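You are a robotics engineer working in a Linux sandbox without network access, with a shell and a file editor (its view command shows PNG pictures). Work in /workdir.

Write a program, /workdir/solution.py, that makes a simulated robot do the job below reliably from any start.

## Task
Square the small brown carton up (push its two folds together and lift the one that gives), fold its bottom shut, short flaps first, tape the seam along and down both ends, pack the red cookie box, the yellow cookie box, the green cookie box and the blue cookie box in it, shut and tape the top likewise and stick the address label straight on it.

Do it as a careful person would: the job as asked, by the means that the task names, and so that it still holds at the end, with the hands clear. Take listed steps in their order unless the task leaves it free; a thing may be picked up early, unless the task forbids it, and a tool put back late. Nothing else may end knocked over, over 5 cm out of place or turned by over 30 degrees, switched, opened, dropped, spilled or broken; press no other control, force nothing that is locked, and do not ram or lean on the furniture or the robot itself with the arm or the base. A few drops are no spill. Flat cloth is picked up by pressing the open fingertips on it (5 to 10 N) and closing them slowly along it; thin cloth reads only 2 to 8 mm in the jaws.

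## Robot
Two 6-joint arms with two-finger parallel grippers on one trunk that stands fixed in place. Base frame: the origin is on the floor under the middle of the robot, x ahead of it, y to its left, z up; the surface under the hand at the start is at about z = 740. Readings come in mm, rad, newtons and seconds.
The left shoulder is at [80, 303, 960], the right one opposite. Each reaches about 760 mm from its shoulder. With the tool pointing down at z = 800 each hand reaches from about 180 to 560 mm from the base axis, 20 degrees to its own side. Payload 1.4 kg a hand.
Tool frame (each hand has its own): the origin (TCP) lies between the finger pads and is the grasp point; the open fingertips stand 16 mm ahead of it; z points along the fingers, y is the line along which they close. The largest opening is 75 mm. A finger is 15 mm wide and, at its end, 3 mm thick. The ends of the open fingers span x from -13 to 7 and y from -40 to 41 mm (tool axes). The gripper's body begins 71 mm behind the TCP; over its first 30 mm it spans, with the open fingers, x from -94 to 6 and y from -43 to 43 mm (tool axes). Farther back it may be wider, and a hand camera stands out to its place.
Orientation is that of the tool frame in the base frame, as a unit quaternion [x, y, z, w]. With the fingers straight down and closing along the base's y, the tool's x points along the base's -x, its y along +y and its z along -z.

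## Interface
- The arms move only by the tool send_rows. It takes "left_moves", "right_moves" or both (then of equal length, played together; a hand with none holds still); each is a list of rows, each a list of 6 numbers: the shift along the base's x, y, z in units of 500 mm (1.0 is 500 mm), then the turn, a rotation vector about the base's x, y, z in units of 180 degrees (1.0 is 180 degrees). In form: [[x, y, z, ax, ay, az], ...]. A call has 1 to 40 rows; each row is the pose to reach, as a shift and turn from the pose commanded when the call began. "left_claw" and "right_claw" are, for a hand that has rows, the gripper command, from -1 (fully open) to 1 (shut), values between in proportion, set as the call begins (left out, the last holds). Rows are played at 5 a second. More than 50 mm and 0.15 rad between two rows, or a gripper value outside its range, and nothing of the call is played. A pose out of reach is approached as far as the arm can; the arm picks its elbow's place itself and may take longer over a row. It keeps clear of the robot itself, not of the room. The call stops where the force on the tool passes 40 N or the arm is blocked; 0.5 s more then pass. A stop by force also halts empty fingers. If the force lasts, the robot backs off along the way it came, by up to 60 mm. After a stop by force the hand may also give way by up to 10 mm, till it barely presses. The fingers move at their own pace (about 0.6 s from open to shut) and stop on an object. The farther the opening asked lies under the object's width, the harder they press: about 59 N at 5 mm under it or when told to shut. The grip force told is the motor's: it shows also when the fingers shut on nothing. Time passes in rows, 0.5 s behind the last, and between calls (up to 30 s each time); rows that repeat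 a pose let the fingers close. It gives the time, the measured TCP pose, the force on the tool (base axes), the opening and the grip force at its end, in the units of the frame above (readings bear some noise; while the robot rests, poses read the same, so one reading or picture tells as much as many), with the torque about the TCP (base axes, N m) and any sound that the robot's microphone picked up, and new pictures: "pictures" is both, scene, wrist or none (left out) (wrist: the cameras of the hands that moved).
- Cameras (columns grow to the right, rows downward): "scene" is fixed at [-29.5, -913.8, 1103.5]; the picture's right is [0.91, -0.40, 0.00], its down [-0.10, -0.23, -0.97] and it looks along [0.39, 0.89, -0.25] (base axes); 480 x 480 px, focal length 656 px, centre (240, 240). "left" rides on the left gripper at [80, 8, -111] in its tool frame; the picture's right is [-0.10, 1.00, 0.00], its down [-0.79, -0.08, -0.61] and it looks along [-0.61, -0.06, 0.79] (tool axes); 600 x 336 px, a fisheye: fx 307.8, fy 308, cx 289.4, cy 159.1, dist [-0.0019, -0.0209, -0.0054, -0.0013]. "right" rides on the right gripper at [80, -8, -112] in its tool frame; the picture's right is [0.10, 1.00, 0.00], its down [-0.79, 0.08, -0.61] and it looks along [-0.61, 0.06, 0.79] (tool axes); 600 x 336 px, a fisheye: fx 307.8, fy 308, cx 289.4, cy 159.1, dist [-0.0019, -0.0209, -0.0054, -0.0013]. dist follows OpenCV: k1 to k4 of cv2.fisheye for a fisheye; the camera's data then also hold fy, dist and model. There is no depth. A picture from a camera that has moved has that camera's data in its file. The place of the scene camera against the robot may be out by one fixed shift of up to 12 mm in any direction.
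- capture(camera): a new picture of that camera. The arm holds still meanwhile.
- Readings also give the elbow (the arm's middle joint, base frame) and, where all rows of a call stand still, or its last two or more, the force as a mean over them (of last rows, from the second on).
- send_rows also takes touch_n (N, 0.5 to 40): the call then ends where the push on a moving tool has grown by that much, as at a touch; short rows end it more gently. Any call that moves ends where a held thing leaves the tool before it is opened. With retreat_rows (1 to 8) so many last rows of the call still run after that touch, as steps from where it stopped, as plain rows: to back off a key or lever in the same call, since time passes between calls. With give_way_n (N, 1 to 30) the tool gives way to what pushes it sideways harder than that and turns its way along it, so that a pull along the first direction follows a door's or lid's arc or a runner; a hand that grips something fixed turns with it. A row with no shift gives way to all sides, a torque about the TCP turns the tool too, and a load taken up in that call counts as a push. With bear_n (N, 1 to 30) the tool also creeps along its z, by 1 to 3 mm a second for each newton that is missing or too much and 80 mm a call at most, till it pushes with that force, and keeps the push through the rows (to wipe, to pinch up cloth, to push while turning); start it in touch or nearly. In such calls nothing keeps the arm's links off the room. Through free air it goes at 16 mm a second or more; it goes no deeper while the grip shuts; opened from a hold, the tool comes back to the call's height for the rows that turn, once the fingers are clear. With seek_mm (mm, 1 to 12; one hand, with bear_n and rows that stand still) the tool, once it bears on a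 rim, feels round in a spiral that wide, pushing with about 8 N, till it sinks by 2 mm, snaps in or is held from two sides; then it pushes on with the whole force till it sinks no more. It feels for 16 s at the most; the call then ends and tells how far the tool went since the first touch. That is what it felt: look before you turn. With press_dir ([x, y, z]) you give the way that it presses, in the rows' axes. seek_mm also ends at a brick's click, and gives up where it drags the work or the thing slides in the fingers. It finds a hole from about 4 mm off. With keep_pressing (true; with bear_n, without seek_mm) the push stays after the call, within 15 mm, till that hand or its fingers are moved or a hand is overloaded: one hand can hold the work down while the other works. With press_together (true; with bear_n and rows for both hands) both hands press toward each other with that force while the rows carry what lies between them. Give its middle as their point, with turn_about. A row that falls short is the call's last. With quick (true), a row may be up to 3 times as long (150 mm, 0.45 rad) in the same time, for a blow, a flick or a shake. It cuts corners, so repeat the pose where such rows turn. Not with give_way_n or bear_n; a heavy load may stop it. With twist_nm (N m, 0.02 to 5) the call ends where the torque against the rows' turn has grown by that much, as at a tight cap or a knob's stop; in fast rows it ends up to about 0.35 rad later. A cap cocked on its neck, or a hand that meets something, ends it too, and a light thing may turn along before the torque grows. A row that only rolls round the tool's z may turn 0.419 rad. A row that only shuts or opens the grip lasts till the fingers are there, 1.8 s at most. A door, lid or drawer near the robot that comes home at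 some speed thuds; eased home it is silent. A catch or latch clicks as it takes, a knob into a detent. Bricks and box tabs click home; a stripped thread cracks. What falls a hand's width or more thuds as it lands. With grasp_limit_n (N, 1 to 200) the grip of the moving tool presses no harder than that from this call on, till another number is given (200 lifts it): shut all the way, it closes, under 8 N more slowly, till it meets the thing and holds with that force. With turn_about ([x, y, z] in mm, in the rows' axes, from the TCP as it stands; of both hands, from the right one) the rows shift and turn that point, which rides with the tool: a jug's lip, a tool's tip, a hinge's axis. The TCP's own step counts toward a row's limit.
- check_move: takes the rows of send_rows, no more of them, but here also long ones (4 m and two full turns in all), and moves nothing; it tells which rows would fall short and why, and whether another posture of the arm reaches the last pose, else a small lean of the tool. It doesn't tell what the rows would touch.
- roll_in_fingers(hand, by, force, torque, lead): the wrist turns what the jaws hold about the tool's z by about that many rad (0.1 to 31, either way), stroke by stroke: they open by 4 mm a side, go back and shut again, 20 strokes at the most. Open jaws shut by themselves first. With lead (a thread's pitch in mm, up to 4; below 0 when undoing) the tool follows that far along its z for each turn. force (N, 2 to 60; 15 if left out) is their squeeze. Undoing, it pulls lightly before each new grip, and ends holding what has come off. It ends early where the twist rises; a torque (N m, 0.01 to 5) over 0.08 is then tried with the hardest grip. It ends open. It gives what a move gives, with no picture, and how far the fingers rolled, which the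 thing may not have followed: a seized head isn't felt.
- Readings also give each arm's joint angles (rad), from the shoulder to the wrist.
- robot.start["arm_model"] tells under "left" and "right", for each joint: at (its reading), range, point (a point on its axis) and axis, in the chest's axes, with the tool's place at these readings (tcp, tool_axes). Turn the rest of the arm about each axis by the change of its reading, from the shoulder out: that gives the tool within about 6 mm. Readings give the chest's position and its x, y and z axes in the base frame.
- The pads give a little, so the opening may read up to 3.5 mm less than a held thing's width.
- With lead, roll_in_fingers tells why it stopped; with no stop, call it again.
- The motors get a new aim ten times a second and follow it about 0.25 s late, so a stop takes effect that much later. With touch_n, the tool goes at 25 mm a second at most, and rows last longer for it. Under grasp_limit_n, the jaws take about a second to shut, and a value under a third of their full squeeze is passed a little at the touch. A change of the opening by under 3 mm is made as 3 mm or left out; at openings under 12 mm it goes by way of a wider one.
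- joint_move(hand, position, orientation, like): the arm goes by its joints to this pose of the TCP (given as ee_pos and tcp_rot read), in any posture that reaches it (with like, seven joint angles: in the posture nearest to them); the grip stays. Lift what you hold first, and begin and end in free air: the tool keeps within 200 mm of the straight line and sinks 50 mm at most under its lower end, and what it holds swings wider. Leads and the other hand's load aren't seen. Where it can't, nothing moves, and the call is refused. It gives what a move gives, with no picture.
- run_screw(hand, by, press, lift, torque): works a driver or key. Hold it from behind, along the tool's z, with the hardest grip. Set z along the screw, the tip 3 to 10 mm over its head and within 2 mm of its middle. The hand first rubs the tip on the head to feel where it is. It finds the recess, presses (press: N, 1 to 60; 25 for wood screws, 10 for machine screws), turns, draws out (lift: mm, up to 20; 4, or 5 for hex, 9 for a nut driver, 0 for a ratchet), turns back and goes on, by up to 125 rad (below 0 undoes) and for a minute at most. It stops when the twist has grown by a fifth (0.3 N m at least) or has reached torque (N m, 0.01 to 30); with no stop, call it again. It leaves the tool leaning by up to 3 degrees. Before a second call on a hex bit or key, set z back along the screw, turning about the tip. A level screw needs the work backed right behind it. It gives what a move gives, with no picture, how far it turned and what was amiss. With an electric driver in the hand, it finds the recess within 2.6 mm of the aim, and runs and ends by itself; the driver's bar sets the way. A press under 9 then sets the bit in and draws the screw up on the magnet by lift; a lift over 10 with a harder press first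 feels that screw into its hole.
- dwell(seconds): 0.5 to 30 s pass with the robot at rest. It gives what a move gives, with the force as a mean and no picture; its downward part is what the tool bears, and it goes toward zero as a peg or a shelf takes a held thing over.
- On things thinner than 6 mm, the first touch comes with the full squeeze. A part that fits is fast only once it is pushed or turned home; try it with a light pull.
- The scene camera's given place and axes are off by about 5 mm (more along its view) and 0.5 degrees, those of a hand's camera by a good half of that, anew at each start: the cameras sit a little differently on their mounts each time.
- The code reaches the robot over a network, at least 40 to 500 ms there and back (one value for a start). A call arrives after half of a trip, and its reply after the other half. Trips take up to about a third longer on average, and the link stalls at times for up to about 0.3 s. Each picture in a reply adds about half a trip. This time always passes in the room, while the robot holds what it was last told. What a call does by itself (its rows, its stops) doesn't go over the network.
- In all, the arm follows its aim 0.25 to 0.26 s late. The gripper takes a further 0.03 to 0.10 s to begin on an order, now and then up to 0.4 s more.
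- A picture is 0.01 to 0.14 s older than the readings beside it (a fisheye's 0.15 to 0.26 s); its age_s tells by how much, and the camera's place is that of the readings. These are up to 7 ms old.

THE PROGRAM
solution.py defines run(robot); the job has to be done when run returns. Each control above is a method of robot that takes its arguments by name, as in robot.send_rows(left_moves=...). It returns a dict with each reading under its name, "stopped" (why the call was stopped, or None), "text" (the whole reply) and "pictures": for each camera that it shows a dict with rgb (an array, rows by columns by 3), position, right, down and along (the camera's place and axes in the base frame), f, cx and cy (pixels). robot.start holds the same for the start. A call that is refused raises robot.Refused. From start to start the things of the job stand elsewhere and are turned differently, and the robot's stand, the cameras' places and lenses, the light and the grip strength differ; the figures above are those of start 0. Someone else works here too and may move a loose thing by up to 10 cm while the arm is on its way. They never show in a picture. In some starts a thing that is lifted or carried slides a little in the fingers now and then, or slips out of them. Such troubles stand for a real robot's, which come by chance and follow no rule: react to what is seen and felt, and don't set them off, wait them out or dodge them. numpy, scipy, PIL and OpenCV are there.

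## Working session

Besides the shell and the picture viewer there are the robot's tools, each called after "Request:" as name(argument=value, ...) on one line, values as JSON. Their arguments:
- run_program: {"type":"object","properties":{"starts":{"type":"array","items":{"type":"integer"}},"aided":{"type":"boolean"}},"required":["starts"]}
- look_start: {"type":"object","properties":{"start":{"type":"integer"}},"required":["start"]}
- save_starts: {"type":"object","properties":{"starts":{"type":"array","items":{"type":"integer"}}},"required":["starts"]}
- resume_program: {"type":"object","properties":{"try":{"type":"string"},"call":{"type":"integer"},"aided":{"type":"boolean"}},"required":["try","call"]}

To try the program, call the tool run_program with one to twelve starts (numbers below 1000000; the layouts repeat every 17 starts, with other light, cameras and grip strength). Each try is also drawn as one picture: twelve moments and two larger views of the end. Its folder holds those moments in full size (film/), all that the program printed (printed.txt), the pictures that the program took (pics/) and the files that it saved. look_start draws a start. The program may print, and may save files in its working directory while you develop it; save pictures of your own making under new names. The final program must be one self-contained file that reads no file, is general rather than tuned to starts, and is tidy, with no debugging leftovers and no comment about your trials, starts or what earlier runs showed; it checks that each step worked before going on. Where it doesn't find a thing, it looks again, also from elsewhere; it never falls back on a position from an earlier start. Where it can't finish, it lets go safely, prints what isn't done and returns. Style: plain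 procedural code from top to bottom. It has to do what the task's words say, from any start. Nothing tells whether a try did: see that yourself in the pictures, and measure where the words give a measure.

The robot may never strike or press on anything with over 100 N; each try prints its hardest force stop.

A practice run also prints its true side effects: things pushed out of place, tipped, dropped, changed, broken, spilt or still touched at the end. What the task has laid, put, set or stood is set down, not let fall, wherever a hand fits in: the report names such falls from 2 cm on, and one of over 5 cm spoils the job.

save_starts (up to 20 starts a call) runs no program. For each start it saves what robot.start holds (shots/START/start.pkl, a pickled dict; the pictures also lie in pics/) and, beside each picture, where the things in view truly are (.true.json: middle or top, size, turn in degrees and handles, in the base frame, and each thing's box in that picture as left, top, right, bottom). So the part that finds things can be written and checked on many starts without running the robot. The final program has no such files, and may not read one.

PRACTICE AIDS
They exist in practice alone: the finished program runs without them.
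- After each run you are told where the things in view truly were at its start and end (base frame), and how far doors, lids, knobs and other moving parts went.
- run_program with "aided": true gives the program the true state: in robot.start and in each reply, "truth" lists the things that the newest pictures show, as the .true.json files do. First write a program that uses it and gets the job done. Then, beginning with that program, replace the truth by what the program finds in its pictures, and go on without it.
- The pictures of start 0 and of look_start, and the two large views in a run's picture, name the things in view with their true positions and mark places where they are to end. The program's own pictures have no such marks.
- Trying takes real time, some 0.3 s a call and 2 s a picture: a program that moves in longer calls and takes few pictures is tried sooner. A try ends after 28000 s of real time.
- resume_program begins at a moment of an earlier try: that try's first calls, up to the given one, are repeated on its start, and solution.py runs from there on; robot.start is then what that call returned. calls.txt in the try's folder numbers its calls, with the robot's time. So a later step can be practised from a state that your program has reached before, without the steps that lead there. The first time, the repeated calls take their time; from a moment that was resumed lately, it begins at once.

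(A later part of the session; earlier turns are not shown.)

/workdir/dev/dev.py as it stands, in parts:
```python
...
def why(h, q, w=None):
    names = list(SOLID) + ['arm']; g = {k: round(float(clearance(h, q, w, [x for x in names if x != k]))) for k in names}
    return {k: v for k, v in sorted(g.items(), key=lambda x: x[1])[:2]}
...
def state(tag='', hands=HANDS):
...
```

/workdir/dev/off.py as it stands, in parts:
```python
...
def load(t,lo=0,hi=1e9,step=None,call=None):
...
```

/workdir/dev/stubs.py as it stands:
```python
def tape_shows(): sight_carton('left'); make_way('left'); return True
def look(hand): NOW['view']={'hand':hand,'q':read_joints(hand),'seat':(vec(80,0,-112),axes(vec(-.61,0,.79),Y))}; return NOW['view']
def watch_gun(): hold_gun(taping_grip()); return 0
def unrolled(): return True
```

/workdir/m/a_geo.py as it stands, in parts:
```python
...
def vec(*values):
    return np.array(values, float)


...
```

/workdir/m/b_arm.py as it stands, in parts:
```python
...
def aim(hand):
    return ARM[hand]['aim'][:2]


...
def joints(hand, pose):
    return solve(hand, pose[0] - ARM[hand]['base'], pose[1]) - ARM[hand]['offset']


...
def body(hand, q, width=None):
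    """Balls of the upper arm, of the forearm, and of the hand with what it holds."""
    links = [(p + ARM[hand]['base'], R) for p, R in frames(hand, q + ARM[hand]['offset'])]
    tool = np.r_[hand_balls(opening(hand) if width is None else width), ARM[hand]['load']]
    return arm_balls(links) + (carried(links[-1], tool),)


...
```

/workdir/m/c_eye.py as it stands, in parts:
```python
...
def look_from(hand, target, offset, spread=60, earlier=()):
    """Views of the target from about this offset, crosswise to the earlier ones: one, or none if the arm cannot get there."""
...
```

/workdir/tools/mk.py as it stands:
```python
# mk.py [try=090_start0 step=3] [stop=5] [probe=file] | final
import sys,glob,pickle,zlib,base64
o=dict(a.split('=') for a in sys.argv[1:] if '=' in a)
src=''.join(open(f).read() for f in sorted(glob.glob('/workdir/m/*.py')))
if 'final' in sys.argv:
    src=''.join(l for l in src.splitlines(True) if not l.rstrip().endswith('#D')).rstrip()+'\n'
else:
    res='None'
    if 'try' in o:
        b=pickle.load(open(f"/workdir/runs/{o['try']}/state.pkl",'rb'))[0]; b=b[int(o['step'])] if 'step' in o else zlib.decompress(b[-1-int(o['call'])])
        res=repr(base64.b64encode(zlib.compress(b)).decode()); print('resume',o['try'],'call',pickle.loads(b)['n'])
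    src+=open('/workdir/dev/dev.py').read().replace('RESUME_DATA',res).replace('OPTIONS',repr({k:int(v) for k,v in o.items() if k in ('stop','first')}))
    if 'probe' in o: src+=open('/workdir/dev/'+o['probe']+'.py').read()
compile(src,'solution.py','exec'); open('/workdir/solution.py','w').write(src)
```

```bash
cd /workdir; python3 dev/sim.py "[9,4]" "[1]" | tail -4; python3 tools/mk.py
```

```text
9.1 ok n375 20s | turn_over r gun=0
4.1 ok n392 23s | turn_over* r gun=0; turn_over r gun=0
```

Request:
run_program(starts=[77,69,74,78,81,82], aided=true)

```text
start 77: the program ran to its end; ended at 1159 s after 554 calls; force stops 0; side effects: none; picture: runs/142_start77/film.png
truly, at the start (base frame, mm): small brown carton middle [252.0, 149.0, 741.0], turned -69.0 degrees; red cookie box middle [446.0, 135.0, 759.0], turned -79.0 degrees; small brown carton inside top [210.0, 133.0, 818.0], turned -69.0 degrees; yellow cookie box middle [372.0, 458.0, 759.0], turned 85.0 degrees; green cookie box middle [231.0, 376.0, 759.0], turned 103.0 degrees; blue cookie box middle [443.0, 349.0, 759.0], turned -116.0 degrees; address label middle [517.0, -407.0, 815.0], turned -87.0 degrees; small brown carton back wall middle [305.0, 8.0, 750.0], turned to 178.0 degrees (shut 90.0, open 0.0); small brown carton back bottom flap middle [222.0, -22.0, 750.0], turned to 0.0 degrees (shut 90.0, open 0.0); small brown carton back top flap middle [387.0, 39.0, 750.0], turned to 0.0 degrees (shut 90.0, open 0.0); small brown carton front bottom flap middle [170.0, 118.0, 741.0], turned to 0.0 degrees (shut 90.0, open 0.0); small brown carton left wall middle [243.0, 172.0, 748.0], turned to 2.0 degrees (shut 90.0, open 0.0); small brown carton left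 bottom flap middle [164.0, 143.0, 748.0], turned to 0.0 degrees (shut 90.0, open 0.0); small brown carton left top flap middle [322.0, 202.0, 748.0], turned to 0.0 degrees (shut 90.0, open 0.0); small brown carton front top flap middle [334.0, 180.0, 741.0], turned to 0.0 degrees (shut 90.0, open 0.0); red tape gun middle [422.0, -230.0, 769.0], turned 8.0 degrees
truly, at the end (base frame, mm): small brown carton middle [483.0, -14.0, 791.0], turned -87.0 degrees; address label middle [377.0, -17.0, 843.0], turned 4.0 degrees; small brown carton right top flap middle [409.0, -85.0, 838.0], turned to 90.0 degrees (shut 90.0, open 0.0); small brown carton left top flap middle [404.0, 42.0, 838.0], turned to 90.0 degrees (shut 90.0, open 0.0); small brown carton back top flap middle [368.0, -26.0, 841.0], turned to 90.3 degrees (shut 90.0, open 0.0); small brown carton left wall middle [401.0, 80.0, 791.0], turned to 88.0 degrees (shut 90.0, open 0.0); small brown carton right wall middle [413.0, -123.0, 791.0], turned to 88.0 degrees (shut 90.0, open 0.0)
truly, parts that move: small brown carton back wall turns from 90 (shut) to 0 (open) degrees: 178 at the start, 45 to 178 on the way, 92 at the end; small brown carton back bottom flap turns from 90 (shut) to 0 (open) degrees: 0 at the start, -8.7 to 90.1 on the way, 90 at the end; small brown carton back top flap turns from 90 (shut) to 0 (open) degrees: 0 at the start, -1.1 to 90.3 on the way, 90.3 at the end; small brown carton front bottom flap turns from 90 (shut) to 0 (open) degrees: 0 at the start, 0 to 90.3 on the way, 90 at the end; small brown carton left wall turns from 90 (shut) to 0 (open) degrees: 2 at the start, 2 to 135 on the way, 88 at the end; small brown carton left bottom flap turns from 90 (shut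) to 0 (open) degrees: 0 at the start, -0.3 to 152 on the way, 89.7 at the end; small brown carton left top flap turns from 90 (shut) to 0 (open) degrees: 0 at the start, -0.1 to 134.4 on the way, 90 at the end; small brown carton front top flap turns from 90 (shut) to 0 (open) degrees: 0 at the start, -4.8 to 89.8 on the way, 89.8 at the end
OK to 16 # 554

start 69: the program ran to its end; ended at 1088 s after 564 calls; force stops 0; side effects: none; picture: runs/142_start69/film.png
truly, at the start (base frame, mm): small brown carton middle [412.0, 87.0, 741.0], turned -90.0 degrees; red cookie box middle [355.0, 397.0, 759.0], turned 170.0 degrees; small brown carton inside top [368.0, 88.0, 818.0], turned -90.0 degrees; yellow cookie box middle [361.0, 302.0, 759.0], turned 106.0 degrees; green cookie box middle [568.0, 343.0, 759.0], turned 70.0 degrees; blue cookie box middle [588.0, 241.0, 759.0], turned -162.0 degrees; address label middle [493.0, -393.0, 815.0], turned -90.0 degrees; small brown carton back bottom flap middle [323.0, -62.0, 750.0], turned to 0.0 degrees (shut 90.0, open 0.0); small brown carton right bottom flap middle [326.0, -87.0, 744.0], turned to -0.0 degrees (shut 90.0, open 0.0); small brown carton front bottom flap middle [324.0, 88.0, 741.0], turned to 0.0 degrees (shut 90.0, open 0.0); small brown carton back wall middle [411.0, -63.0, 750.0], turned to 178.0 degrees (shut 90.0, open 0.0); small brown carton left bottom flap middle [328.0, 113.0, 748.0], turned to 0.0 degrees (shut 90.0, open 0.0); small brown carton right wall middle [411.0, -88.0, 744.0], turned to 2.0 degrees (shut 90.0, open 0.0); small brown carton left wall middle [412.0, 112.0, 748.0], turned to 2.0 degrees (shut 90.0, open 0.0); small brown carton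 back top flap middle [499.0, -63.0, 750.0], turned to 0.0 degrees (shut 90.0, open 0.0); small brown carton front top flap middle [500.0, 87.0, 741.0], turned to 0.0 degrees (shut 90.0, open 0.0)
truly, at the end (base frame, mm): small brown carton middle [485.0, -16.0, 791.0], turned -87.0 degrees; address label middle [379.0, -21.0, 843.0], turned 3.0 degrees; small brown carton right top flap middle [412.0, -86.0, 838.0], turned to 90.0 degrees (shut 90.0, open 0.0); small brown carton left top flap middle [407.0, 41.0, 838.0], turned to 90.0 degrees (shut 90.0, open 0.0); small brown carton back top flap middle [371.0, -27.0, 841.0], turned to 90.3 degrees (shut 90.0, open 0.0); small brown carton right wall middle [415.0, -124.0, 791.0], turned to 88.1 degrees (shut 90.0, open 0.0); small brown carton left wall middle [403.0, 79.0, 791.0], turned to 88.1 degrees (shut 90.0, open 0.0); small brown carton front top flap middle [447.0, -18.0, 841.0], turned to 89.9 degrees (shut 90.0, open 0.0); red tape gun middle [414.0, -268.0, 769.0], turned 10.0 degrees
truly, parts that move: small brown carton back bottom flap turns from 90 (shut) to 0 (open) degrees: 0 at the start, -6.9 to 90.3 on the way, 90 at the end; small brown carton right bottom flap turns from 90 (shut) to 0 (open) degrees: -0 at the start, -0 to 151 on the way, 89.7 at the end; small brown carton front bottom flap turns from 90 (shut) to 0 (open) degrees: 0 at the start, 0 to 90.3 on the way, 90 at the end; small brown carton back wall turns from 90 (shut) to 0 (open) degrees: 178 at the start, 45 to 178 on the way, 91.9 at the end; small brown carton left bottom flap turns from 90 (shut) to 0 (open) degrees: 0 at the start, -0.8 to 152.5 on the way, 89.7 at the end; small brown carton right wall turns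 from 90 (shut) to 0 (open) degrees: 2 at the start, 2 to 135 on the way, 88.1 at the end; small brown carton left wall turns from 90 (shut) to 0 (open) degrees: 2 at the start, 2 to 135 on the way, 88.1 at the end; small brown carton back top flap turns from 90 (shut) to 0 (open) degrees: 0 at the start, 0 to 90.3 on the way, 90.3 at the end
OK to 16 # 564

start 74: the program ran to its end; ended at 1233 s after 610 calls; force stops 0; side effects: none; picture: runs/142_start74/film.png
truly, at the start (base frame, mm): small brown carton middle [434.0, 146.0, 741.0], turned -87.0 degrees; red cookie box middle [251.0, 297.0, 759.0], turned -131.0 degrees; small brown carton inside top [389.0, 144.0, 818.0], turned -87.0 degrees; yellow cookie box middle [368.0, 337.0, 759.0], turned -101.0 degrees; green cookie box middle [305.0, 485.0, 759.0], turned 66.0 degrees; blue cookie box middle [510.0, 350.0, 759.0], turned -75.0 degrees; address label middle [523.0, -371.0, 815.0], turned -87.0 degrees; small brown carton back bottom flap middle [353.0, -8.0, 750.0], turned to 0.0 degrees (shut 90.0, open 0.0); small brown carton left bottom flap middle [348.0, 167.0, 748.0], turned to 0.0 degrees (shut 90.0, open 0.0); small brown carton back wall middle [441.0, -4.0, 750.0], turned to 178.0 degrees (shut 90.0, open 0.0); small brown carton front bottom flap middle [346.0, 141.0, 741.0], turned to 0.0 degrees (shut 90.0, open 0.0); small brown carton left wall middle [432.0, 171.0, 748.0], turned to 2.0 degrees (shut 90.0, open 0.0); red tape gun middle [401.0, -223.0, 769.0], turned 18.0 degrees; small brown carton back top flap middle [529.0, 0.0, 750.0], turned to 0.0 degrees (shut 90.0, open 0.0); small brown carton left top flap middle [517.0, 175.0, 748.0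], turned to 0.0 degrees (shut 90.0, open 0.0); small brown carton front top flap middle [521.0, 150.0, 741.0], turned to 0.0 degrees (shut 90.0, open 0.0)
truly, at the end (base frame, mm): small brown carton middle [486.0, -17.0, 791.0], turned -87.0 degrees; address label middle [378.0, -18.0, 843.0], turned 4.0 degrees; small brown carton right top flap middle [412.0, -88.0, 838.0], turned to 90.0 degrees (shut 90.0, open 0.0); small brown carton back top flap middle [371.0, -29.0, 841.0], turned to 90.3 degrees (shut 90.0, open 0.0); small brown carton right wall middle [415.0, -126.0, 791.0], turned to 88.0 degrees (shut 90.0, open 0.0); small brown carton left top flap middle [407.0, 39.0, 838.0], turned to 90.0 degrees (shut 90.0, open 0.0); red tape gun middle [394.0, -225.0, 769.0], turned 18.0 degrees; small brown carton front top flap middle [448.0, -20.0, 841.0], turned to 89.8 degrees (shut 90.0, open 0.0)
truly, parts that move: small brown carton back bottom flap turns from 90 (shut) to 0 (open) degrees: 0 at the start, -8.1 to 90 on the way, 90 at the end; small brown carton left bottom flap turns from 90 (shut) to 0 (open) degrees: 0 at the start, -0.4 to 151.2 on the way, 89.7 at the end; small brown carton back wall turns from 90 (shut) to 0 (open) degrees: 178 at the start, 45 to 178 on the way, 92 at the end; small brown carton front bottom flap turns from 90 (shut) to 0 (open) degrees: 0 at the start, 0 to 90.3 on the way, 90 at the end; small brown carton left wall turns from 90 (shut) to 0 (open) degrees: 2 at the start, 2 to 135 on the way, 88 at the end; small brown carton back top flap turns from 90 (shut) to 0 (open) degrees: 0 at the start, -0.6 to 90.3 on the way, 90.3 at the end; small brown carton left top flap turns from 90 (shut) to 0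 (open) degrees: 0 at the start, -0.2 to 134.4 on the way, 90 at the end; small brown carton front top flap turns from 90 (shut) to 0 (open) degrees: 0 at the start, -6.2 to 89.9 on the way, 89.8 at the end
OK to 16 # 610

start 78: the program ran to its end; ended at 1246 s after 548 calls; force stops 0; side effects: none; picture: runs/142_start78/film.png
truly, at the start (base frame, mm): small brown carton middle [260.0, 84.0, 741.0], turned -86.0 degrees; red cookie box middle [291.0, 331.0, 759.0], turned -126.0 degrees; small brown carton inside top [216.0, 81.0, 818.0], turned -86.0 degrees; yellow cookie box middle [413.0, 270.0, 759.0], turned 12.0 degrees; green cookie box middle [478.0, 423.0, 759.0], turned 8.0 degrees; blue cookie box middle [320.0, 503.0, 759.0], turned -155.0 degrees; address label middle [465.0, -407.0, 815.0], turned -97.0 degrees; small brown carton back wall middle [271.0, -65.0, 750.0], turned to 178.0 degrees (shut 90.0, open 0.0); small brown carton left wall middle [259.0, 110.0, 748.0], turned to 2.0 degrees (shut 90.0, open 0.0); small brown carton back top flap middle [359.0, -59.0, 750.0], turned to 0.0 degrees (shut 90.0, open 0.0); small brown carton back bottom flap middle [183.0, -71.0, 750.0], turned to 0.0 degrees (shut 90.0, open 0.0); small brown carton front top flap middle [348.0, 91.0, 741.0], turned to 0.0 degrees (shut 90.0, open 0.0); small brown carton left top flap middle [343.0, 116.0, 748.0], turned to 0.0 degrees (shut 90.0, open 0.0); small brown carton front bottom flap middle [173.0, 78.0, 741.0], turned to 0.0 degrees (shut 90.0, open 0.0); small brown carton left bottom flap middle [174.0, 103.0, 748.0], turned to 0.0 degrees (shut 90.0, open 0.0); red tape gun middle [339.0, -252.0, 769.0], turned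 4.0 degrees
truly, at the end (base frame, mm): small brown carton middle [486.0, -15.0, 791.0], turned -87.0 degrees; address label middle [379.0, -18.0, 843.0], turned 3.0 degrees; small brown carton right top flap middle [412.0, -85.0, 838.0], turned to 90.0 degrees (shut 90.0, open 0.0); small brown carton left top flap middle [407.0, 42.0, 838.0], turned to 90.0 degrees (shut 90.0, open 0.0); small brown carton back top flap middle [371.0, -26.0, 841.0], turned to 90.3 degrees (shut 90.0, open 0.0); red tape gun middle [341.0, -248.0, 769.0], turned 6.0 degrees; small brown carton right wall middle [415.0, -123.0, 791.0], turned to 88.0 degrees (shut 90.0, open 0.0); small brown carton left wall middle [404.0, 80.0, 791.0], turned to 88.0 degrees (shut 90.0, open 0.0); small brown carton front top flap middle [448.0, -17.0, 841.0], turned to 89.9 degrees (shut 90.0, open 0.0)
truly, parts that move: small brown carton back wall turns from 90 (shut) to 0 (open) degrees: 178 at the start, 45 to 178 on the way, 92 at the end; small brown carton left wall turns from 90 (shut) to 0 (open) degrees: 2 at the start, 2 to 135 on the way, 88 at the end; small brown carton back top flap turns from 90 (shut) to 0 (open) degrees: 0 at the start, -0.2 to 90.3 on the way, 90.3 at the end; small brown carton back bottom flap turns from 90 (shut) to 0 (open) degrees: 0 at the start, -7 to 90.2 on the way, 90 at the end; small brown carton front top flap turns from 90 (shut) to 0 (open) degrees: 0 at the start, -5.4 to 90 on the way, 89.9 at the end; small brown carton left top flap turns from 90 (shut) to 0 (open) degrees: 0 at the start, 0 to 134.4 on the way, 90 at the end; small brown carton front bottom flap turns from 90 (shut) to 0 (open) degrees: 0 at the start, 0 to 90.3 on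 the way, 90 at the end; small brown carton left bottom flap turns from 90 (shut) to 0 (open) degrees: 0 at the start, -0.1 to 152 on the way, 89.7 at the end
OK to 16 # 548

start 81: the program ran to its end; ended at 1223 s after 551 calls; force stops 0; side effects: none; picture: runs/142_start81/film.png
truly, at the start (base frame, mm): small brown carton middle [306.0, 25.0, 741.0], turned -93.0 degrees; red cookie box middle [293.0, 355.0, 759.0], turned -42.0 degrees; small brown carton inside top [261.0, 28.0, 818.0], turned -93.0 degrees; yellow cookie box middle [232.0, 238.0, 759.0], turned 28.0 degrees; green cookie box middle [424.0, 297.0, 759.0], turned 36.0 degrees; blue cookie box middle [438.0, 177.0, 759.0], turned 68.0 degrees; address label middle [369.0, -458.0, 815.0], turned -93.0 degrees; small brown carton back wall middle [299.0, -124.0, 750.0], turned to 178.0 degrees (shut 90.0, open 0.0); small brown carton left wall middle [307.0, 51.0, 748.0], turned to 2.0 degrees (shut 90.0, open 0.0); small brown carton front bottom flap middle [218.0, 30.0, 741.0], turned to 0.0 degrees (shut 90.0, open 0.0); small brown carton left bottom flap middle [223.0, 55.0, 748.0], turned to 0.0 degrees (shut 90.0, open 0.0); small brown carton back bottom flap middle [211.0, -120.0, 750.0], turned to 0.0 degrees (shut 90.0, open 0.0); small brown carton front top flap middle [394.0, 21.0, 741.0], turned to 0.0 degrees (shut 90.0, open 0.0); small brown carton left top flap middle [392.0, 47.0, 748.0], turned to 0.0 degrees (shut 90.0, open 0.0); small brown carton back top flap middle [387.0, -128.0, 750.0], turned to 0.0 degrees (shut 90.0, open 0.0); red tape gun middle [298.0, -331.0, 769.0], turned 7.0 degrees
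truly, at the end (base frame, mm): small brown carton middle [487.0, -16.0, 791.0], turned -89.0 degrees; address label middle [378.0, -22.0, 843.0], turned 1.0 degrees; small brown carton left top flap middle [410.0, 43.0, 838.0], turned to 90.0 degrees (shut 90.0, open 0.0); small brown carton right top flap middle [411.0, -84.0, 838.0], turned to 90.0 degrees (shut 90.0, open 0.0); small brown carton back top flap middle [372.0, -24.0, 841.0], turned to 90.3 degrees (shut 90.0, open 0.0); small brown carton left wall middle [408.0, 81.0, 791.0], turned to 88.0 degrees (shut 90.0, open 0.0); small brown carton right wall middle [413.0, -122.0, 791.0], turned to 88.0 degrees (shut 90.0, open 0.0); red tape gun middle [304.0, -325.0, 769.0], turned 10.0 degrees
truly, parts that move: small brown carton back wall turns from 90 (shut) to 0 (open) degrees: 178 at the start, 45 to 178 on the way, 92 at the end; small brown carton left wall turns from 90 (shut) to 0 (open) degrees: 2 at the start, 2 to 135 on the way, 88 at the end; small brown carton front bottom flap turns from 90 (shut) to 0 (open) degrees: 0 at the start, 0 to 90.3 on the way, 90 at the end; small brown carton left bottom flap turns from 90 (shut) to 0 (open) degrees: 0 at the start, -0.2 to 151.5 on the way, 89.7 at the end; small brown carton back bottom flap turns from 90 (shut) to 0 (open) degrees: 0 at the start, -7 to 90.3 on the way, 90 at the end; small brown carton front top flap turns from 90 (shut) to 0 (open) degrees: 0 at the start, -6 to 90.3 on the way, 90.2 at the end; small brown carton left top flap turns from 90 (shut) to 0 (open) degrees: 0 at the start, -0.1 to 134.4 on the way, 90 at the end; small brown carton back top flap turns from 90 (shut) to 0 (open) degrees: 0 at the start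, -0.8 to 90.3 on the way, 90.3 at the end
OK to 16 # 551

start 82: the program ran to its end; ended at 51 s after 31 calls; force stops 0; side effects: none; picture: runs/142_start82/film.png
truly, at the start (base frame, mm): small brown carton middle [303.0, 102.0, 741.0], turned -80.0 degrees; red cookie box middle [392.0, 401.0, 759.0], turned -68.0 degrees; small brown carton inside top [259.0, 95.0, 818.0], turned -80.0 degrees; yellow cookie box middle [355.0, 281.0, 759.0], turned 131.0 degrees; green cookie box middle [587.0, 376.0, 759.0], turned -38.0 degrees; blue cookie box middle [521.0, 235.0, 759.0], turned 35.0 degrees; address label middle [485.0, -397.0, 815.0], turned -76.0 degrees; small brown carton back bottom flap middle [241.0, -60.0, 750.0], turned to 0.0 degrees (shut 90.0, open 0.0); small brown carton back wall middle [328.0, -46.0, 750.0], turned to 178.0 degrees (shut 90.0, open 0.0); small brown carton right bottom flap middle [249.0, -85.0, 744.0], turned to -0.0 degrees (shut 90.0, open 0.0); small brown carton right wall middle [332.0, -71.0, 744.0], turned to 2.0 degrees (shut 90.0, open 0.0); small brown carton front bottom flap middle [217.0, 87.0, 741.0], turned to 0.0 degrees (shut 90.0, open 0.0); small brown carton back top flap middle [415.0, -31.0, 750.0], turned to 0.0 degrees (shut 90.0, open 0.0); small brown carton left bottom flap middle [216.0, 113.0, 748.0], turned to 0.0 degrees (shut 90.0, open 0.0); small brown carton right top flap middle [416.0, -57.0, 744.0], turned to -0.0 degrees (shut 90.0, open 0.0); small brown carton left wall middle [299.0, 127.0, 748.0], turned to 2.0 degrees (shut 90.0, open 0.0)
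truly, at the end (base frame, mm): red cookie box middle [392.0, 401.0, 759.0], turned -68.0 degrees; small brown carton inside top [259.0, 95.0, 818.0], turned -80.0 degrees; yellow cookie box middle [355.0, 281.0, 759.0], turned 131.0 degrees; green cookie box middle [587.0, 376.0, 759.0], turned -38.0 degrees; blue cookie box middle [521.0, 235.0, 759.0], turned 35.0 degrees; address label middle [485.0, -397.0, 815.0], turned -76.0 degrees; small brown carton left wall middle [299.0, 127.0, 748.0], turned to 2.0 degrees (shut 90.0, open 0.0); small brown carton left bottom flap middle [216.0, 113.0, 748.0], turned to 0.0 degrees (shut 90.0, open 0.0); small brown carton left top flap middle [382.0, 141.0, 748.0], turned to 0.0 degrees (shut 90.0, open 0.0); small brown carton front bottom flap middle [217.0, 87.0, 741.0], turned to 0.0 degrees (shut 90.0, open 0.0); small brown carton front top flap middle [390.0, 117.0, 741.0], turned to 0.0 degrees (shut 90.0, open 0.0)
truly, parts that move: small brown carton back bottom flap turns from 90 (shut) to 0 (open) degrees: 0 at the start, 0 to 0 on the way, 0 at the end; small brown carton back wall turns from 90 (shut) to 0 (open) degrees: 178 at the start, 178 to 178 on the way, 178 at the end; small brown carton right bottom flap turns from 90 (shut) to 0 (open) degrees: -0 at the start, -0 to -0 on the way, -0 at the end; small brown carton right wall turns from 90 (shut) to 0 (open) degrees: 2 at the start, 2 to 2 on the way, 2 at the end; small brown carton front bottom flap turns from 90 (shut) to 0 (open) degrees: 0 at the start, 0 to 0 on the way, 0 at the end; small brown carton back top flap turns from 90 (shut) to 0 (open) degrees: 0 at the start, 0 to 0 on the way, 0 at the end; small brown carton left bottom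 flap turns from 90 (shut) to 0 (open) degrees: 0 at the start, 0 to 0 on the way, 0 at the end; small brown carton right top flap turns from 90 (shut) to 0 (open) degrees: -0 at the start, -0 to -0 on the way, -0 at the end
FAIL 0 # 31 a move was stopped (stopped in row 14 (left hand): the arm was blocked (forearm on something outside
```

```bash
cd /workdir; cut -c1-400 runs/142_start82/log.txt; tail -5 runs/142_start82/calls.txt; cat m/c_eye.py
```

```text
#0 == 0 finding the things t 0 cpu 0
#8 low slack right 0.55 [5. 42. 51. 87. 90. 0.]
#10 low slack right 0.55 [35. 42. 51. 87. 90. 0.]
#21 low slack left 0.55 [5. 42. 51. 87. 90. 0.]
#21 lag left [9.8 -0.6 -0.2]
#23 low slack left 0.55 [35. 42. 51. 87. 90. 0.]
#23 lag left [8.6 -8. 0.7]
#31 ! stopped in row 14 (left hand): the arm was blocked (forearm on something outside); the commanded pose is now the measured one the left forearm leant on something, up to 17 N:
#31 FAIL a move was stopped (stopped in row 14 (left hand): the arm was blocked (forearm on something outside); the commanded pose is now the measured one) ['survey', 'travel', 'go', 'move']
27 43.8 s send_rows
28 43.9 s capture
29 46.4 s send_rows
30 46.5 s capture
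31 51.3 s send_rows
# ---------------------------------------------------------------- seeing

# Hue, half its range and least saturation, in the plane of log(red / green) and log(green / blue).
TINTS = {'brown': (62, 35, .2), 'red': (0, 32, .33), 'yellow': (85, 16, .48), 'green': (135, 37, .24),
         'blue': (225, 40, .22)}


def ramp(x):
    return np.clip(.5 + x, 0, 1).astype(np.float32)


def project(view, points):
    """Pixels of points given in the camera's axes; far outside the picture for those it cannot see."""
    r = np.hypot(points[..., 0], points[..., 1]) + 1e-9
    angle = np.arctan2(r, points[..., 2])
    bent = np.where(angle < 1.3, angle * np.polyval(np.r_[view['dist'][::-1], 1], angle ** 2), 9) / r
    return points[..., :2] * bent[..., None] * (view['f'], view['fy']) + (view['cx'] - .5, view['cy'] - .5)


def eye(view):
    """True pose of the camera that took a view."""
    p, R = pose_at(view['hand'], view['q'])
    mount = ARM[view['hand']]['mount']
    return p + R @ (view['seat'][0] + mount[:3]), R @ rotation(mount[3:]) @ view['seat'][1]


def pixels(view, points):
    p, R = eye(view)
    return project(view, (points - p) @ R)


def rays(view, at):
    """Directions in which these pixels look."""
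    flat = (at + .5 - (view['cx'], view['cy'])) / (view['f'], view['fy'])
    flat = cv2.fisheye.undistortPoints(flat[None], np.eye(3), vec(*view['dist']))[0]
    return np.c_[flat, np.ones(len(flat))] @ eye(view)[1].T


def sample(plane, at):
    return map_coordinates(plane, [at[..., 1], at[..., 0]], order=1)


def develop(hand, picture):
    """A view: the picture as hue, saturation and light, with a mask of where the robot does not hide the scene."""
    q = read_joints(hand)
    p, R = frames(hand, q)[-1]
    seat = (picture['position'] - p) @ R, R.T @ axes(vec(*picture['along']), vec(*picture['right']))
    view = dict(picture, hand=hand, q=q, seat=seat)
    rgb = cv2.GaussianBlur(picture['rgb'].astype(np.float32), (0, 0), .7)
    hidden = (cv2.blur(rgb.max(2), (5, 5)) < 14).astype(np.uint8)
    plate = np.array([(x, y, z) for x in (-75, 7) for y in (-43, 43) for z in (-70, -88)])
    for corners in (finger_points(opening(hand), 1), finger_points(opening(hand), -1), plate):
        lines = np.linspace(corners[:, None], corners[None], 5).reshape(-1, 3)
        at = project(view, (lines - seat[0]) @ seat[1])
        cv2.fillConvexPoly(hidden, cv2.convexHull(at.astype(np.int32)), 1)
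    p, R = eye(view)
    for ball in np.concatenate(body(OTHER[hand], read_joints(OTHER[hand])) + (carried(where(hand), ARM[hand]['load']),)):
        centre = (ball[:3] - p) @ R
        cv2.circle(hidden, project(view, centre).astype(int).tolist(), int(view['f'] * (ball[3] + 6) / length(centre)), 1, -1)
    view['open'] = 1 - cv2.dilate(hidden, np.ones((15, 15), np.uint8)).astype(np.float32)
    tint = -np.diff(np.log(rgb + 4), axis=2)
    dull = (length(tint) < .35) & (view['open'] > 0)
    light = np.log(rgb.mean(2) + 4)
    cast, level = (.7 * np.median(tint[dull], 0), np.percentile(light[dull], 60)) if dull.sum() > 3000 else (0, 4.8)
    return dict(view, hue=yaw_of((tint - cast).T).T, saturation=length(tint - cast), light=light - level)


def colour_share(view, colour):
    """How much each pixel has this colour, from 0 to 1."""
    if colour == 'grey':
        return ramp((.22 - view['saturation']) / .2)
    if colour == 'pale':
        return ramp((view['light'] + .2) / .5)
    middle, width, least = TINTS[colour]
    return ramp((width - np.abs(wrap(view['hue'] - middle))) / 6) * ramp((view['saturation'] - least) / .2)


def look(hand):
    NOW['view'] = develop(hand, ask('capture', camera=hand)['pictures'][hand])
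    return NOW['view']


def viewpoints(hand, target, wish, spread, room=30):
    """Joint angles, well clear of everything, that put the camera near the point wish with the target in sight."""
    dice = np.random.default_rng(0)
    found = []
    for at in wish + dice.normal(0, spread, (500, 3)) * dice.uniform(.2, 1, (500, 1)):
        ray = ry(-dice.uniform(18, 27)) @ rx(dice.uniform(-18, 18))
        R = axes(target - at, dice.normal(size=3)) @ ray.T
        q = joints(hand, (at - R @ vec(80, 0, -112), R))
        if np.minimum(q - LOW, HIGH - q).min() > .1:
            found.append(np.r_[q, length(at - wish)])
    found = np.array(found).reshape(-1, 7)
    found = found[clearance(hand, found[:, :6], 75) > room]
    return found[:, :6], found[:, 6]


def look_from(hand, target, offset, spread=60, earlier=()):
    """Views of the target from about this offset, crosswise to the earlier ones: one, or none if the arm cannot get there."""
    qs, miss = viewpoints(hand, target, target + offset, spread)
    alike = sum(np.abs(pose_at(hand, qs)[1][..., 1] @ eye(view)[1][:, 0]) for view in earlier)
    cost = miss + 25 * length(qs - read_joints(hand)) + 160 * alike
    for q in qs[np.argsort(cost)[:3]]:
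        if route(hand, joints(hand, aim(hand)), q, 75, 12):
            travel(hand, pose_at(hand, q), jaw=None if ARM[hand]['holds'] else 75, hold=1)
            return [look(hand)]
    return []


def first_hit(origin, points, boxes):
    """For the rays from origin through the points: the first box met (-1 for none), and how far along (1 = the point)."""
    reach = np.full((len(boxes) + 1, len(points)), 1e9)
    for k, (centre, R, half) in enumerate(boxes):
        start, step = (origin - centre) @ R, (points - origin) @ R + 1e-9
        a, b = (-half - start) / step, (half - start) / step
        near, far = np.minimum(a, b).max(1), np.maximum(a, b).min(1)
        reach[k + 1] = np.where((near < far) & (near > 0), near, np.inf)
    return reach.argmin(0) - 1, reach.min(0)


def edge_marks(boxes):
    """Points every 7 mm along the edges of boxes: box number, place in the box and the edge's axis."""
    marks = []
    for k, (_, _, half) in enumerate(boxes):
        for axis in np.flatnonzero(half > 8):
            for s in np.linspace(-1, 1, int(half[axis] / 3.5) + 2)[1:-1]:
                marks += [(k, *np.roll((s, a, b), axis), axis) for a in (-1, 1) for b in (-1, 1)]
    return np.array(marks)


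def mark_points(boxes, marks):
    centre, R, half = (np.array(part)[marks[:, 0].astype(int)] for part in zip(*boxes))
    along = R[np.arange(len(R)), :, marks[:, 4].astype(int)]
    return centre + np.einsum('nij,nj->ni', R, marks[:, 1:4] * half), along


def find_outline(view, colour, boxes, others, marks, search):
    """Pair the marks on the boxes' outline with the nearby edge of that colour in the view.

    Gives the marks that found an edge, its pixels, its normals, and how many marks were in sight.
    """
    p, _ = eye(view)
    points, along = mark_points(boxes, marks)
    aside = unit(np.cross(along, points - p)) * .4
    hits = [first_hit(p, points + s * aside, boxes + others)[0] for s in (1, -1)]
    plus, minus = [(hit >= 0) & (hit < len(boxes)) for hit in hits]
    at = pixels(view, points)
    keep = (plus != minus) & (sample(view['open'], at) > .99)
    marks, points, along, aside, at = (v[keep] for v in (marks, points, along, aside * np.where(plus, -1, 1)[:, None], at))
    normal = unit(pixels(view, points + along) - at) @ [[0, 1], [-1, 0]]
    normal *= np.sign(((pixels(view, points + aside) - at) * normal).sum(1))[:, None]
    steps = np.arange(-search - 3, search + 3.1, .5)
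    line = at[:, None] + normal[:, None] * steps[:, None]
    share, seen = sample(colour_share(view, colour), line), sample(view['open'], line) > .99
    drop = (share[:, :-12] + share[:, 3:-9] - share[:, 9:-3] - share[:, 12:]) / 2 * seen[:, :-12] * seen[:, 12:]
    steps = steps[6:-6]
    best = (drop * (1 - .3 * np.abs(steps) / search)).argmax(1)
    peak = drop[np.arange(len(drop)), best]
    weight = np.maximum(drop - .6 * peak[:, None], 0) * (np.abs(steps - steps[best, None]) < 3) + 1e-9
    edge = at + normal * (weight @ steps / weight.sum(1))[:, None]
    good = peak > .5
    return marks[good], edge[good], normal[good], len(good)


def fit(views, colour, shape, start, spread, cover, searches=(22, 12, 6, 4)):
    """Fit the numbers x of shape(x), a list of boxes, to the outline of a colour in the views.

    cover(x) lists the boxes that may hide them. Gives x and the share of the outline in sight
    that was found where it should be.
    """
    x = start = vec(*start)
    marks = edge_marks(shape(x))
    for search in searches:
        boxes = shape(x)
        found = [find_outline(view, colour, boxes, cover(x), marks, search) for view in views]

        def misses(x):
            boxes = shape(x)
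            return np.concatenate([((pixels(view, mark_points(boxes, m)[0]) - edge) * normal).sum(1)
                                   for view, (m, edge, normal, _) in zip(views, found)])

        def cost(x):
            miss = misses(x)
            return np.r_[miss / (1 + (6 * miss / search) ** 2) ** .35, 4 * (x - start) / spread]

        x = least_squares(cost, x, x_scale=spread, max_nfev=6).x
    show_fit(views, shape(x), found)  #D
    return x, (np.abs(misses(x)) < search / 2).sum() / max(sum(f[3] for f in found), 20)


def locate(views, pattern, centre, radius, yaws):
    """Best place for a pattern, and its score from -1 to 1.

    Each part of the pattern is (colour, height, weight, along, across, length, width): a patch that has
    the colour or, with a negative weight, lacks it.
    """
    cell = 4
    half = int(max(np.hypot(abs(u) + a / 2, abs(n) + b / 2) for *_, u, n, a, b in pattern) / cell) + 2
    steps = np.arange(-radius // cell - half, radius // cell + half + 1) * cell
    grid = np.stack(np.meshgrid(centre[0] + steps, centre[1] + steps, [TABLE], indexing='ij'), -1)[:, :, 0]
    sums = {part[:2]: 0 for part in pattern}
    for view in views:
        ray = eye(view)[0] - grid
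        nearness = (300 ** 2 * ray[..., 2] / length(ray) ** 3).astype(np.float32) ** 2
        at = {height: pixels(view, grid + Z * height).astype(np.float32) for height in {part[1] for part in pattern}}
        for colour, height in sums:
            share, seen = (cv2.remap(plane, at[height], None, cv2.INTER_LINEAR) for plane in (colour_share(view, colour), view['open']))
            sums[colour, height] += np.array([(2 * share - 1) * seen, seen]) * nearness
    votes = {key: total / (weight + .003) for key, (total, weight) in sums.items()}
    best = (None, -2)
    for yaw in yaws:
        kernels = {key: np.zeros((2 * half + 1,) * 2, np.float32) for key in votes}
        for colour, height, weight, u, n, a, b in pattern:
            patch = np.stack(np.mgrid[u - a / 2 + 1:u + a / 2:2, n - b / 2 + 1:n + b / 2:2], -1).reshape(-1, 2)
            index = np.round(patch @ rz(yaw)[:2, :2].T / cell).astype(int) + half
            np.add.at(kernels[colour, height], tuple(index.T), weight / len(patch))
        score = sum(cv2.matchTemplate(votes[key], kernels[key], cv2.TM_CCORR) for key in votes)
        i, j = np.unravel_index(score.argmax(), score.shape)
        if score[i, j] > best[1]:
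            best = vec(*grid[i + half, j + half, :2], yaw), score[i, j]
    return best[0], best[1] / sum(abs(part[2]) for part in pattern)
```

View /workdir/runs/142_start82/film.png

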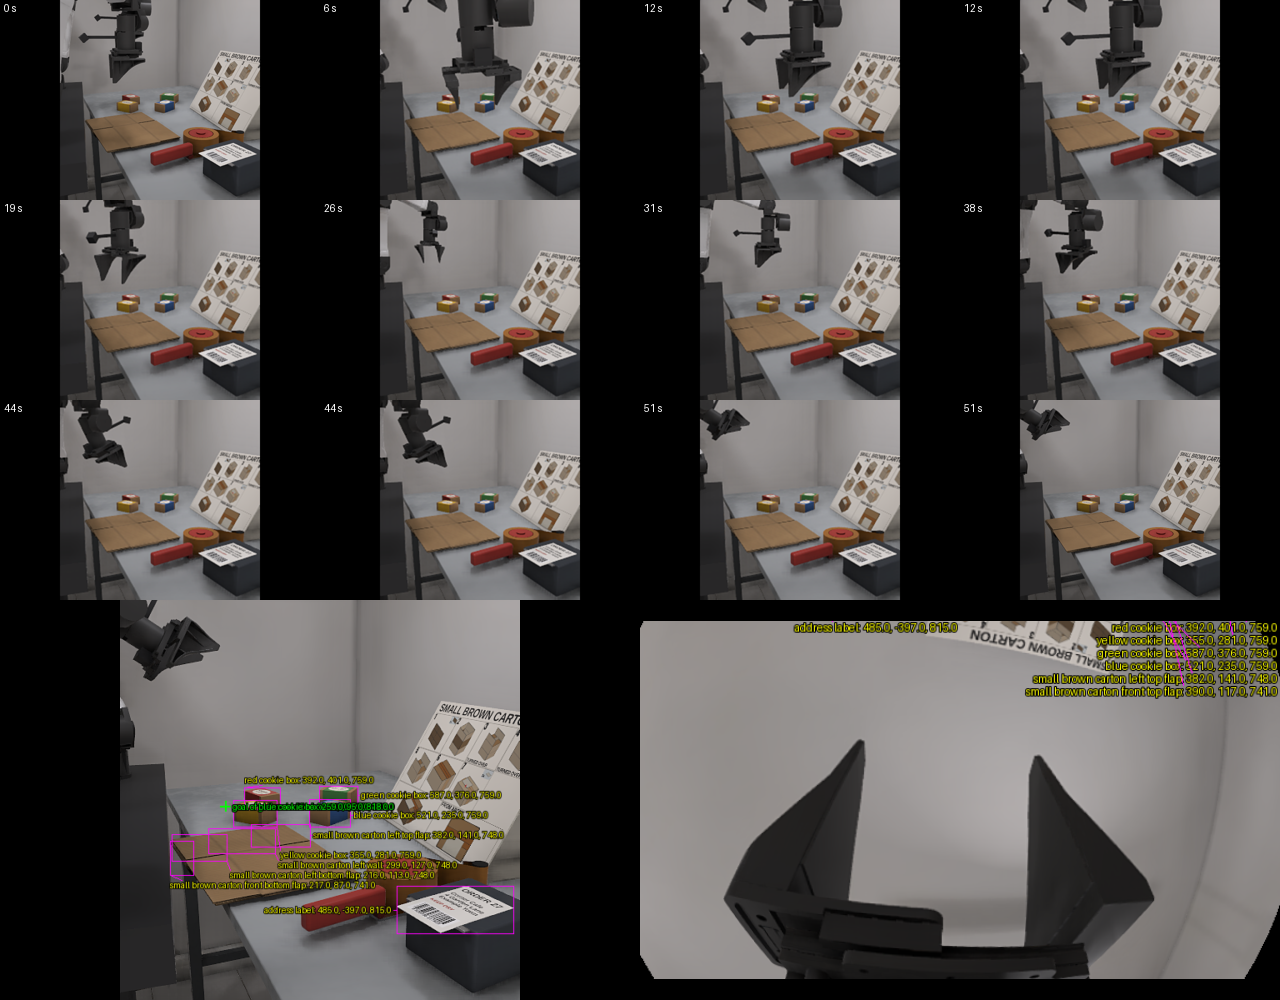

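```bash
cd /workdir; cat > /tmp/a.py <<'E'
exec(open('/workdir/dev/off.py').read())
saved,raw,st=pickle.load(open('/workdir/runs/142_start82/state.pkl','rb'))
V=load('142_start82')
q=joints('left',aim('left')); print(np.degrees(q), aim('left')[0])
u,f,t=body('left',q,75); print(u); print(f)
print(why('left',q,75))
load('142_start82',call=30)
q0=joints('left',aim('left')); print(np.degrees(q0))
for v in V[-6:]: print(v['n'],v['hand'],np.degrees(v['q']))
E
tools/o
```

```text
[ 73.4 -34.4 120.2  83.9 143.9 -85.1] [ 251.1  219.7 1120.6]
[[  65.7  280.8  960.    45. ]
 [  56.8  310.6 1005.4   45. ]
 [  48.   340.4 1050.8   45. ]
 [  39.1  370.1 1096.2   45. ]
 [  31.   397.2 1137.4   45. ]
 [  23.1  423.7 1177.9   45. ]]
[[  36.1  380.1 1241.4   40. ]
 [  50.4  332.3 1245.    40. ]
 [  64.6  284.5 1248.6   40. ]
 [  78.9  236.7 1252.3   40. ]
 [  91.7  193.7 1255.5   40. ]
 [ 105.   149.1 1223.3   36. ]
 [ 112.3  124.5 1193.5   38. ]]
{'trunk': 57, 'table': 86}
[ 51.5  47.7  52.5  78.   90.7 -98.2]
20 left [  4.9   7.1 101.1  72.   89.7   0. ]
22 left [ 5.  41.8 50.5 85.2 90.  -0.1]
24 left [35.2 42.4 49.3 85.7 89.9  0. ]
26 left [45.  11.4 95.1 73.6 90.   0.1]
28 left [  63.4    4.8  103.6   68.1  111.6 -101.7]
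30 left [ 51.4  47.1  53.3  77.6  90.7 -98.1]
```

```bash
cd /workdir; cat tools/mk.py; tail -3 runs/142_start82/printed.txt | cut -c1-300; grep -l "forearm" runs/*/log.txt runs/*/printed.txt 2>/dev/null | head -20
```

```text
# mk.py [try=090_start0 step=3] [stop=5] [probe=file] | final
import sys,glob,pickle,zlib,base64
o=dict(a.split('=') for a in sys.argv[1:] if '=' in a)
src=''.join(open(f).read() for f in sorted(glob.glob('/workdir/m/*.py')))
if 'final' in sys.argv:
    src=''.join(l for l in src.splitlines(True) if not l.rstrip().endswith('#D')).rstrip()+'\n'
else:
    res='None'
    if 'try' in o:
        b=pickle.load(open(f"/workdir/runs/{o['try']}/state.pkl",'rb'))[0]; b=b[int(o['step'])] if 'step' in o else zlib.decompress(b[-1-int(o['call'])])
        res=repr(base64.b64encode(zlib.compress(b)).decode()); print('resume',o['try'],'call',pickle.loads(b)['n'])
    src+=open('/workdir/dev/dev.py').read().replace('RESUME_DATA',res).replace('OPTIONS',repr({k:int(v) for k,v in o.items() if k in ('stop','first')}))
    if 'probe' in o: src+=open('/workdir/dev/'+o['probe']+'.py').read()
compile(src,'solution.py','exec'); open('/workdir/solution.py','w').write(src)
FAIL 0 # 31 a move was stopped (stopped in row 14 (left hand): the arm was blocked (forearm on something outside
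runs/091_start12/log.txt
runs/091_start16/log.txt
runs/091_start4/log.txt
runs/091_start8/log.txt
runs/107_start0/log.txt
runs/142_start82/log.txt
runs/020_start12/printed.txt
runs/020_start13/printed.txt
runs/020_start15/printed.txt
runs/020_start7/printed.txt
runs/051_start0/printed.txt
runs/067_start0/printed.txt
runs/082_start0/printed.txt
runs/089_start0/printed.txt
runs/091_start12/printed.txt
runs/091_start16/printed.txt
runs/091_start8/printed.txt
runs/142_start82/printed.txt
```

```bash
cd /workdir; grep -h -i "forearm" runs/091_start*/log.txt runs/107_start0/log.txt runs/020_start*/printed.txt runs/0{51,67,82,89}_start0/printed.txt | cut -c1-260
cat > dev/p.py <<'E'
def probe():
    for k, (t, o) in enumerate((((50, 300, 1250), (330, -400, -120)), ((20, 100, 1250), (330, -300, -100)), ((50, 300, 1250), (200, -550, 0)))):
        for v in look_from('right', vec(*t), vec(*o), 80): cv2.imwrite('p%d.png' % k, v['rgb'][..., ::-1])
E
python3 tools/mk.py try=142_start82 call=31 first=1 stop=1 probe=p
```

```text
#3 ! stopped in row 12 (left hand): the arm was blocked (forearm on something outside); the commanded pose is now the measured one the left forearm leant on something, up to 29 N:
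#3 FAIL a move was stopped (stopped in row 12 (left hand): the arm was blocked (forearm on something outside); the commanded pose is now the measured one) ['survey', 'travel', 'go', 'move']
#3 ! stopped in row 10 (left hand): the arm was blocked (forearm on something outside); the commanded pose is now the measured one the left forearm leant on something, up to 27 N:
#3 FAIL a move was stopped (stopped in row 10 (left hand): the arm was blocked (forearm on something outside); the commanded pose is now the measured one) ['survey', 'travel', 'go', 'move']
#3 ! stopped in row 11 (left hand): the arm was blocked; the commanded pose is now the measured one the left forearm leant on something, up to 16 N:
#3 ! stopped in row 12 (left hand): the arm was blocked (forearm on something outside); the commanded pose is now the measured one the left forearm leant on something, up to 16 N:
#3 FAIL a move was stopped (stopped in row 12 (left hand): the arm was blocked (forearm on something outside); the commanded pose is now the measured one) ['survey', 'travel', 'go', 'move']
#315 !  the left forearm leant on something, up to 4 N:
    stopped in row 17 (left hand): the arm was blocked (forearm on something outside); the commanded pose is now the measured one the left forearm leant on something, up to 58 N:  hardest press of base, trunk or arm so far: 58 N
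    stopped in row 18 (left hand): the arm was blocked (forearm on something outside); the commanded pose is now the measured one the left forearm leant on something, up to 44 N:  hardest press of base, trunk or arm so far: 43 N
    stopped in row 18 (left hand): the arm was blocked; the commanded pose is now the measured one the left forearm leant on something, up to 42 N:  hardest press of base, trunk or arm so far: 40 N
    stopped in row 18 (left hand): the arm was blocked (forearm on something outside); the commanded pose is now the measured one the left forearm leant on something, up to 41 N:  hardest press of base, trunk or arm so far: 41 N
     the left forearm leant on something, up to 5 N: 
     the left forearm leant on something, up to 17 N:  heard: snap
     the right forearm leant on something, up to 16 N: 
     the right forearm leant on something, up to 6 N: 
     the right forearm leant on something, up to 11 N: 
     the right forearm leant on something, up to 7 N: 
     the right forearm leant on something, up to 5 N: 
     the right forearm leant on something, up to 6 N: 
     the right forearm leant on something, up to 7 N: 
     the right forearm leant on something, up to 11 N: 
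     the right forearm leant on something, up to 6 N: 
     the right forearm leant on something, up to 12 N: 
     the left forearm leant on something, up to 7 N: 
     the left forearm leant on something, up to 7 N: 
resume 142_start82 call 31
```

Request:
resume_program(try="142_start82", call=31)

```text
start 82: the program ran to its end; ended at 59 s after 4 calls; force stops 0; side effects: none; picture: runs/143_start82/film.png
truly, at the start (base frame, mm): small brown carton middle [303.0, 102.0, 741.0], turned -80.0 degrees; red cookie box middle [392.0, 401.0, 759.0], turned -68.0 degrees; small brown carton inside top [259.0, 95.0, 818.0], turned -80.0 degrees; yellow cookie box middle [355.0, 281.0, 759.0], turned 131.0 degrees; green cookie box middle [587.0, 376.0, 759.0], turned -38.0 degrees; blue cookie box middle [521.0, 235.0, 759.0], turned 35.0 degrees; address label middle [485.0, -397.0, 815.0], turned -76.0 degrees; small brown carton back bottom flap middle [241.0, -60.0, 750.0], turned to 0.0 degrees (shut 90.0, open 0.0); small brown carton back wall middle [328.0, -46.0, 750.0], turned to 178.0 degrees (shut 90.0, open 0.0); small brown carton right bottom flap middle [249.0, -85.0, 744.0], turned to -0.0 degrees (shut 90.0, open 0.0); small brown carton right wall middle [332.0, -71.0, 744.0], turned to 2.0 degrees (shut 90.0, open 0.0); small brown carton front bottom flap middle [217.0, 87.0, 741.0], turned to 0.0 degrees (shut 90.0, open 0.0); small brown carton back top flap middle [415.0, -31.0, 750.0], turned to 0.0 degrees (shut 90.0, open 0.0); small brown carton left bottom flap middle [216.0, 113.0, 748.0], turned to 0.0 degrees (shut 90.0, open 0.0); small brown carton right top flap middle [416.0, -57.0, 744.0],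 turned to -0.0 degrees (shut 90.0, open 0.0); small brown carton left wall middle [299.0, 127.0, 748.0], turned to 2.0 degrees (shut 90.0, open 0.0)
truly, at the end (base frame, mm): small brown carton middle [303.0, 102.0, 741.0], turned -80.0 degrees; red cookie box middle [392.0, 401.0, 759.0], turned -68.0 degrees; small brown carton inside top [259.0, 95.0, 818.0], turned -80.0 degrees; yellow cookie box middle [355.0, 281.0, 759.0], turned 131.0 degrees; green cookie box middle [587.0, 376.0, 759.0], turned -38.0 degrees; blue cookie box middle [521.0, 235.0, 759.0], turned 35.0 degrees; address label middle [485.0, -397.0, 815.0], turned -76.0 degrees; small brown carton left wall middle [299.0, 127.0, 748.0], turned to 2.0 degrees (shut 90.0, open 0.0); small brown carton left bottom flap middle [216.0, 113.0, 748.0], turned to 0.0 degrees (shut 90.0, open 0.0); small brown carton left top flap middle [382.0, 141.0, 748.0], turned to 0.0 degrees (shut 90.0, open 0.0); small brown carton front bottom flap middle [217.0, 87.0, 741.0], turned to 0.0 degrees (shut 90.0, open 0.0); small brown carton front top flap middle [390.0, 117.0, 741.0], turned to 0.0 degrees (shut 90.0, open 0.0)
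truly, parts that move: small brown carton back bottom flap turns from 90 (shut) to 0 (open) degrees: 0 at the start, 0 to 0 on the way, 0 at the end; small brown carton back wall turns from 90 (shut) to 0 (open) degrees: 178 at the start, 178 to 178 on the way, 178 at the end; small brown carton right bottom flap turns from 90 (shut) to 0 (open) degrees: -0 at the start, -0 to -0 on the way, -0 at the end; small brown carton right wall turns from 90 (shut) to 0 (open) degrees: 2 at the start, 2 to 2 on the way, 2 at the end; small brown carton front bottom flap turns from 90 (shut) to 0 (open) degrees: 0 at the start, 0 to 0 on the way, 0 at the end; small brown carton back top flap turns from 90 (shut) to 0 (open) degrees: 0 at the start, 0 to 0 on the way, 0 at the end; small brown carton left bottom flap turns from 90 (shut) to 0 (open) degrees: 0 at the start, 0 to 0 on the way, 0 at the end; small brown carton right top flap turns from 90 (shut) to 0 (open) degrees: -0 at the start, -0 to -0 on the way, -0 at the end
OK to 1 # 31
```

```bash
cd /workdir; python3 -c "
import cv2,glob,numpy as np
f=sorted(glob.glob('runs/143_start82/p?.png')); print(f)
cv2.imwrite('view/a.png',np.vstack([cv2.imread(x) for x in f]))"
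```

```text
['runs/143_start82/p0.png', 'runs/143_start82/p2.png']
```

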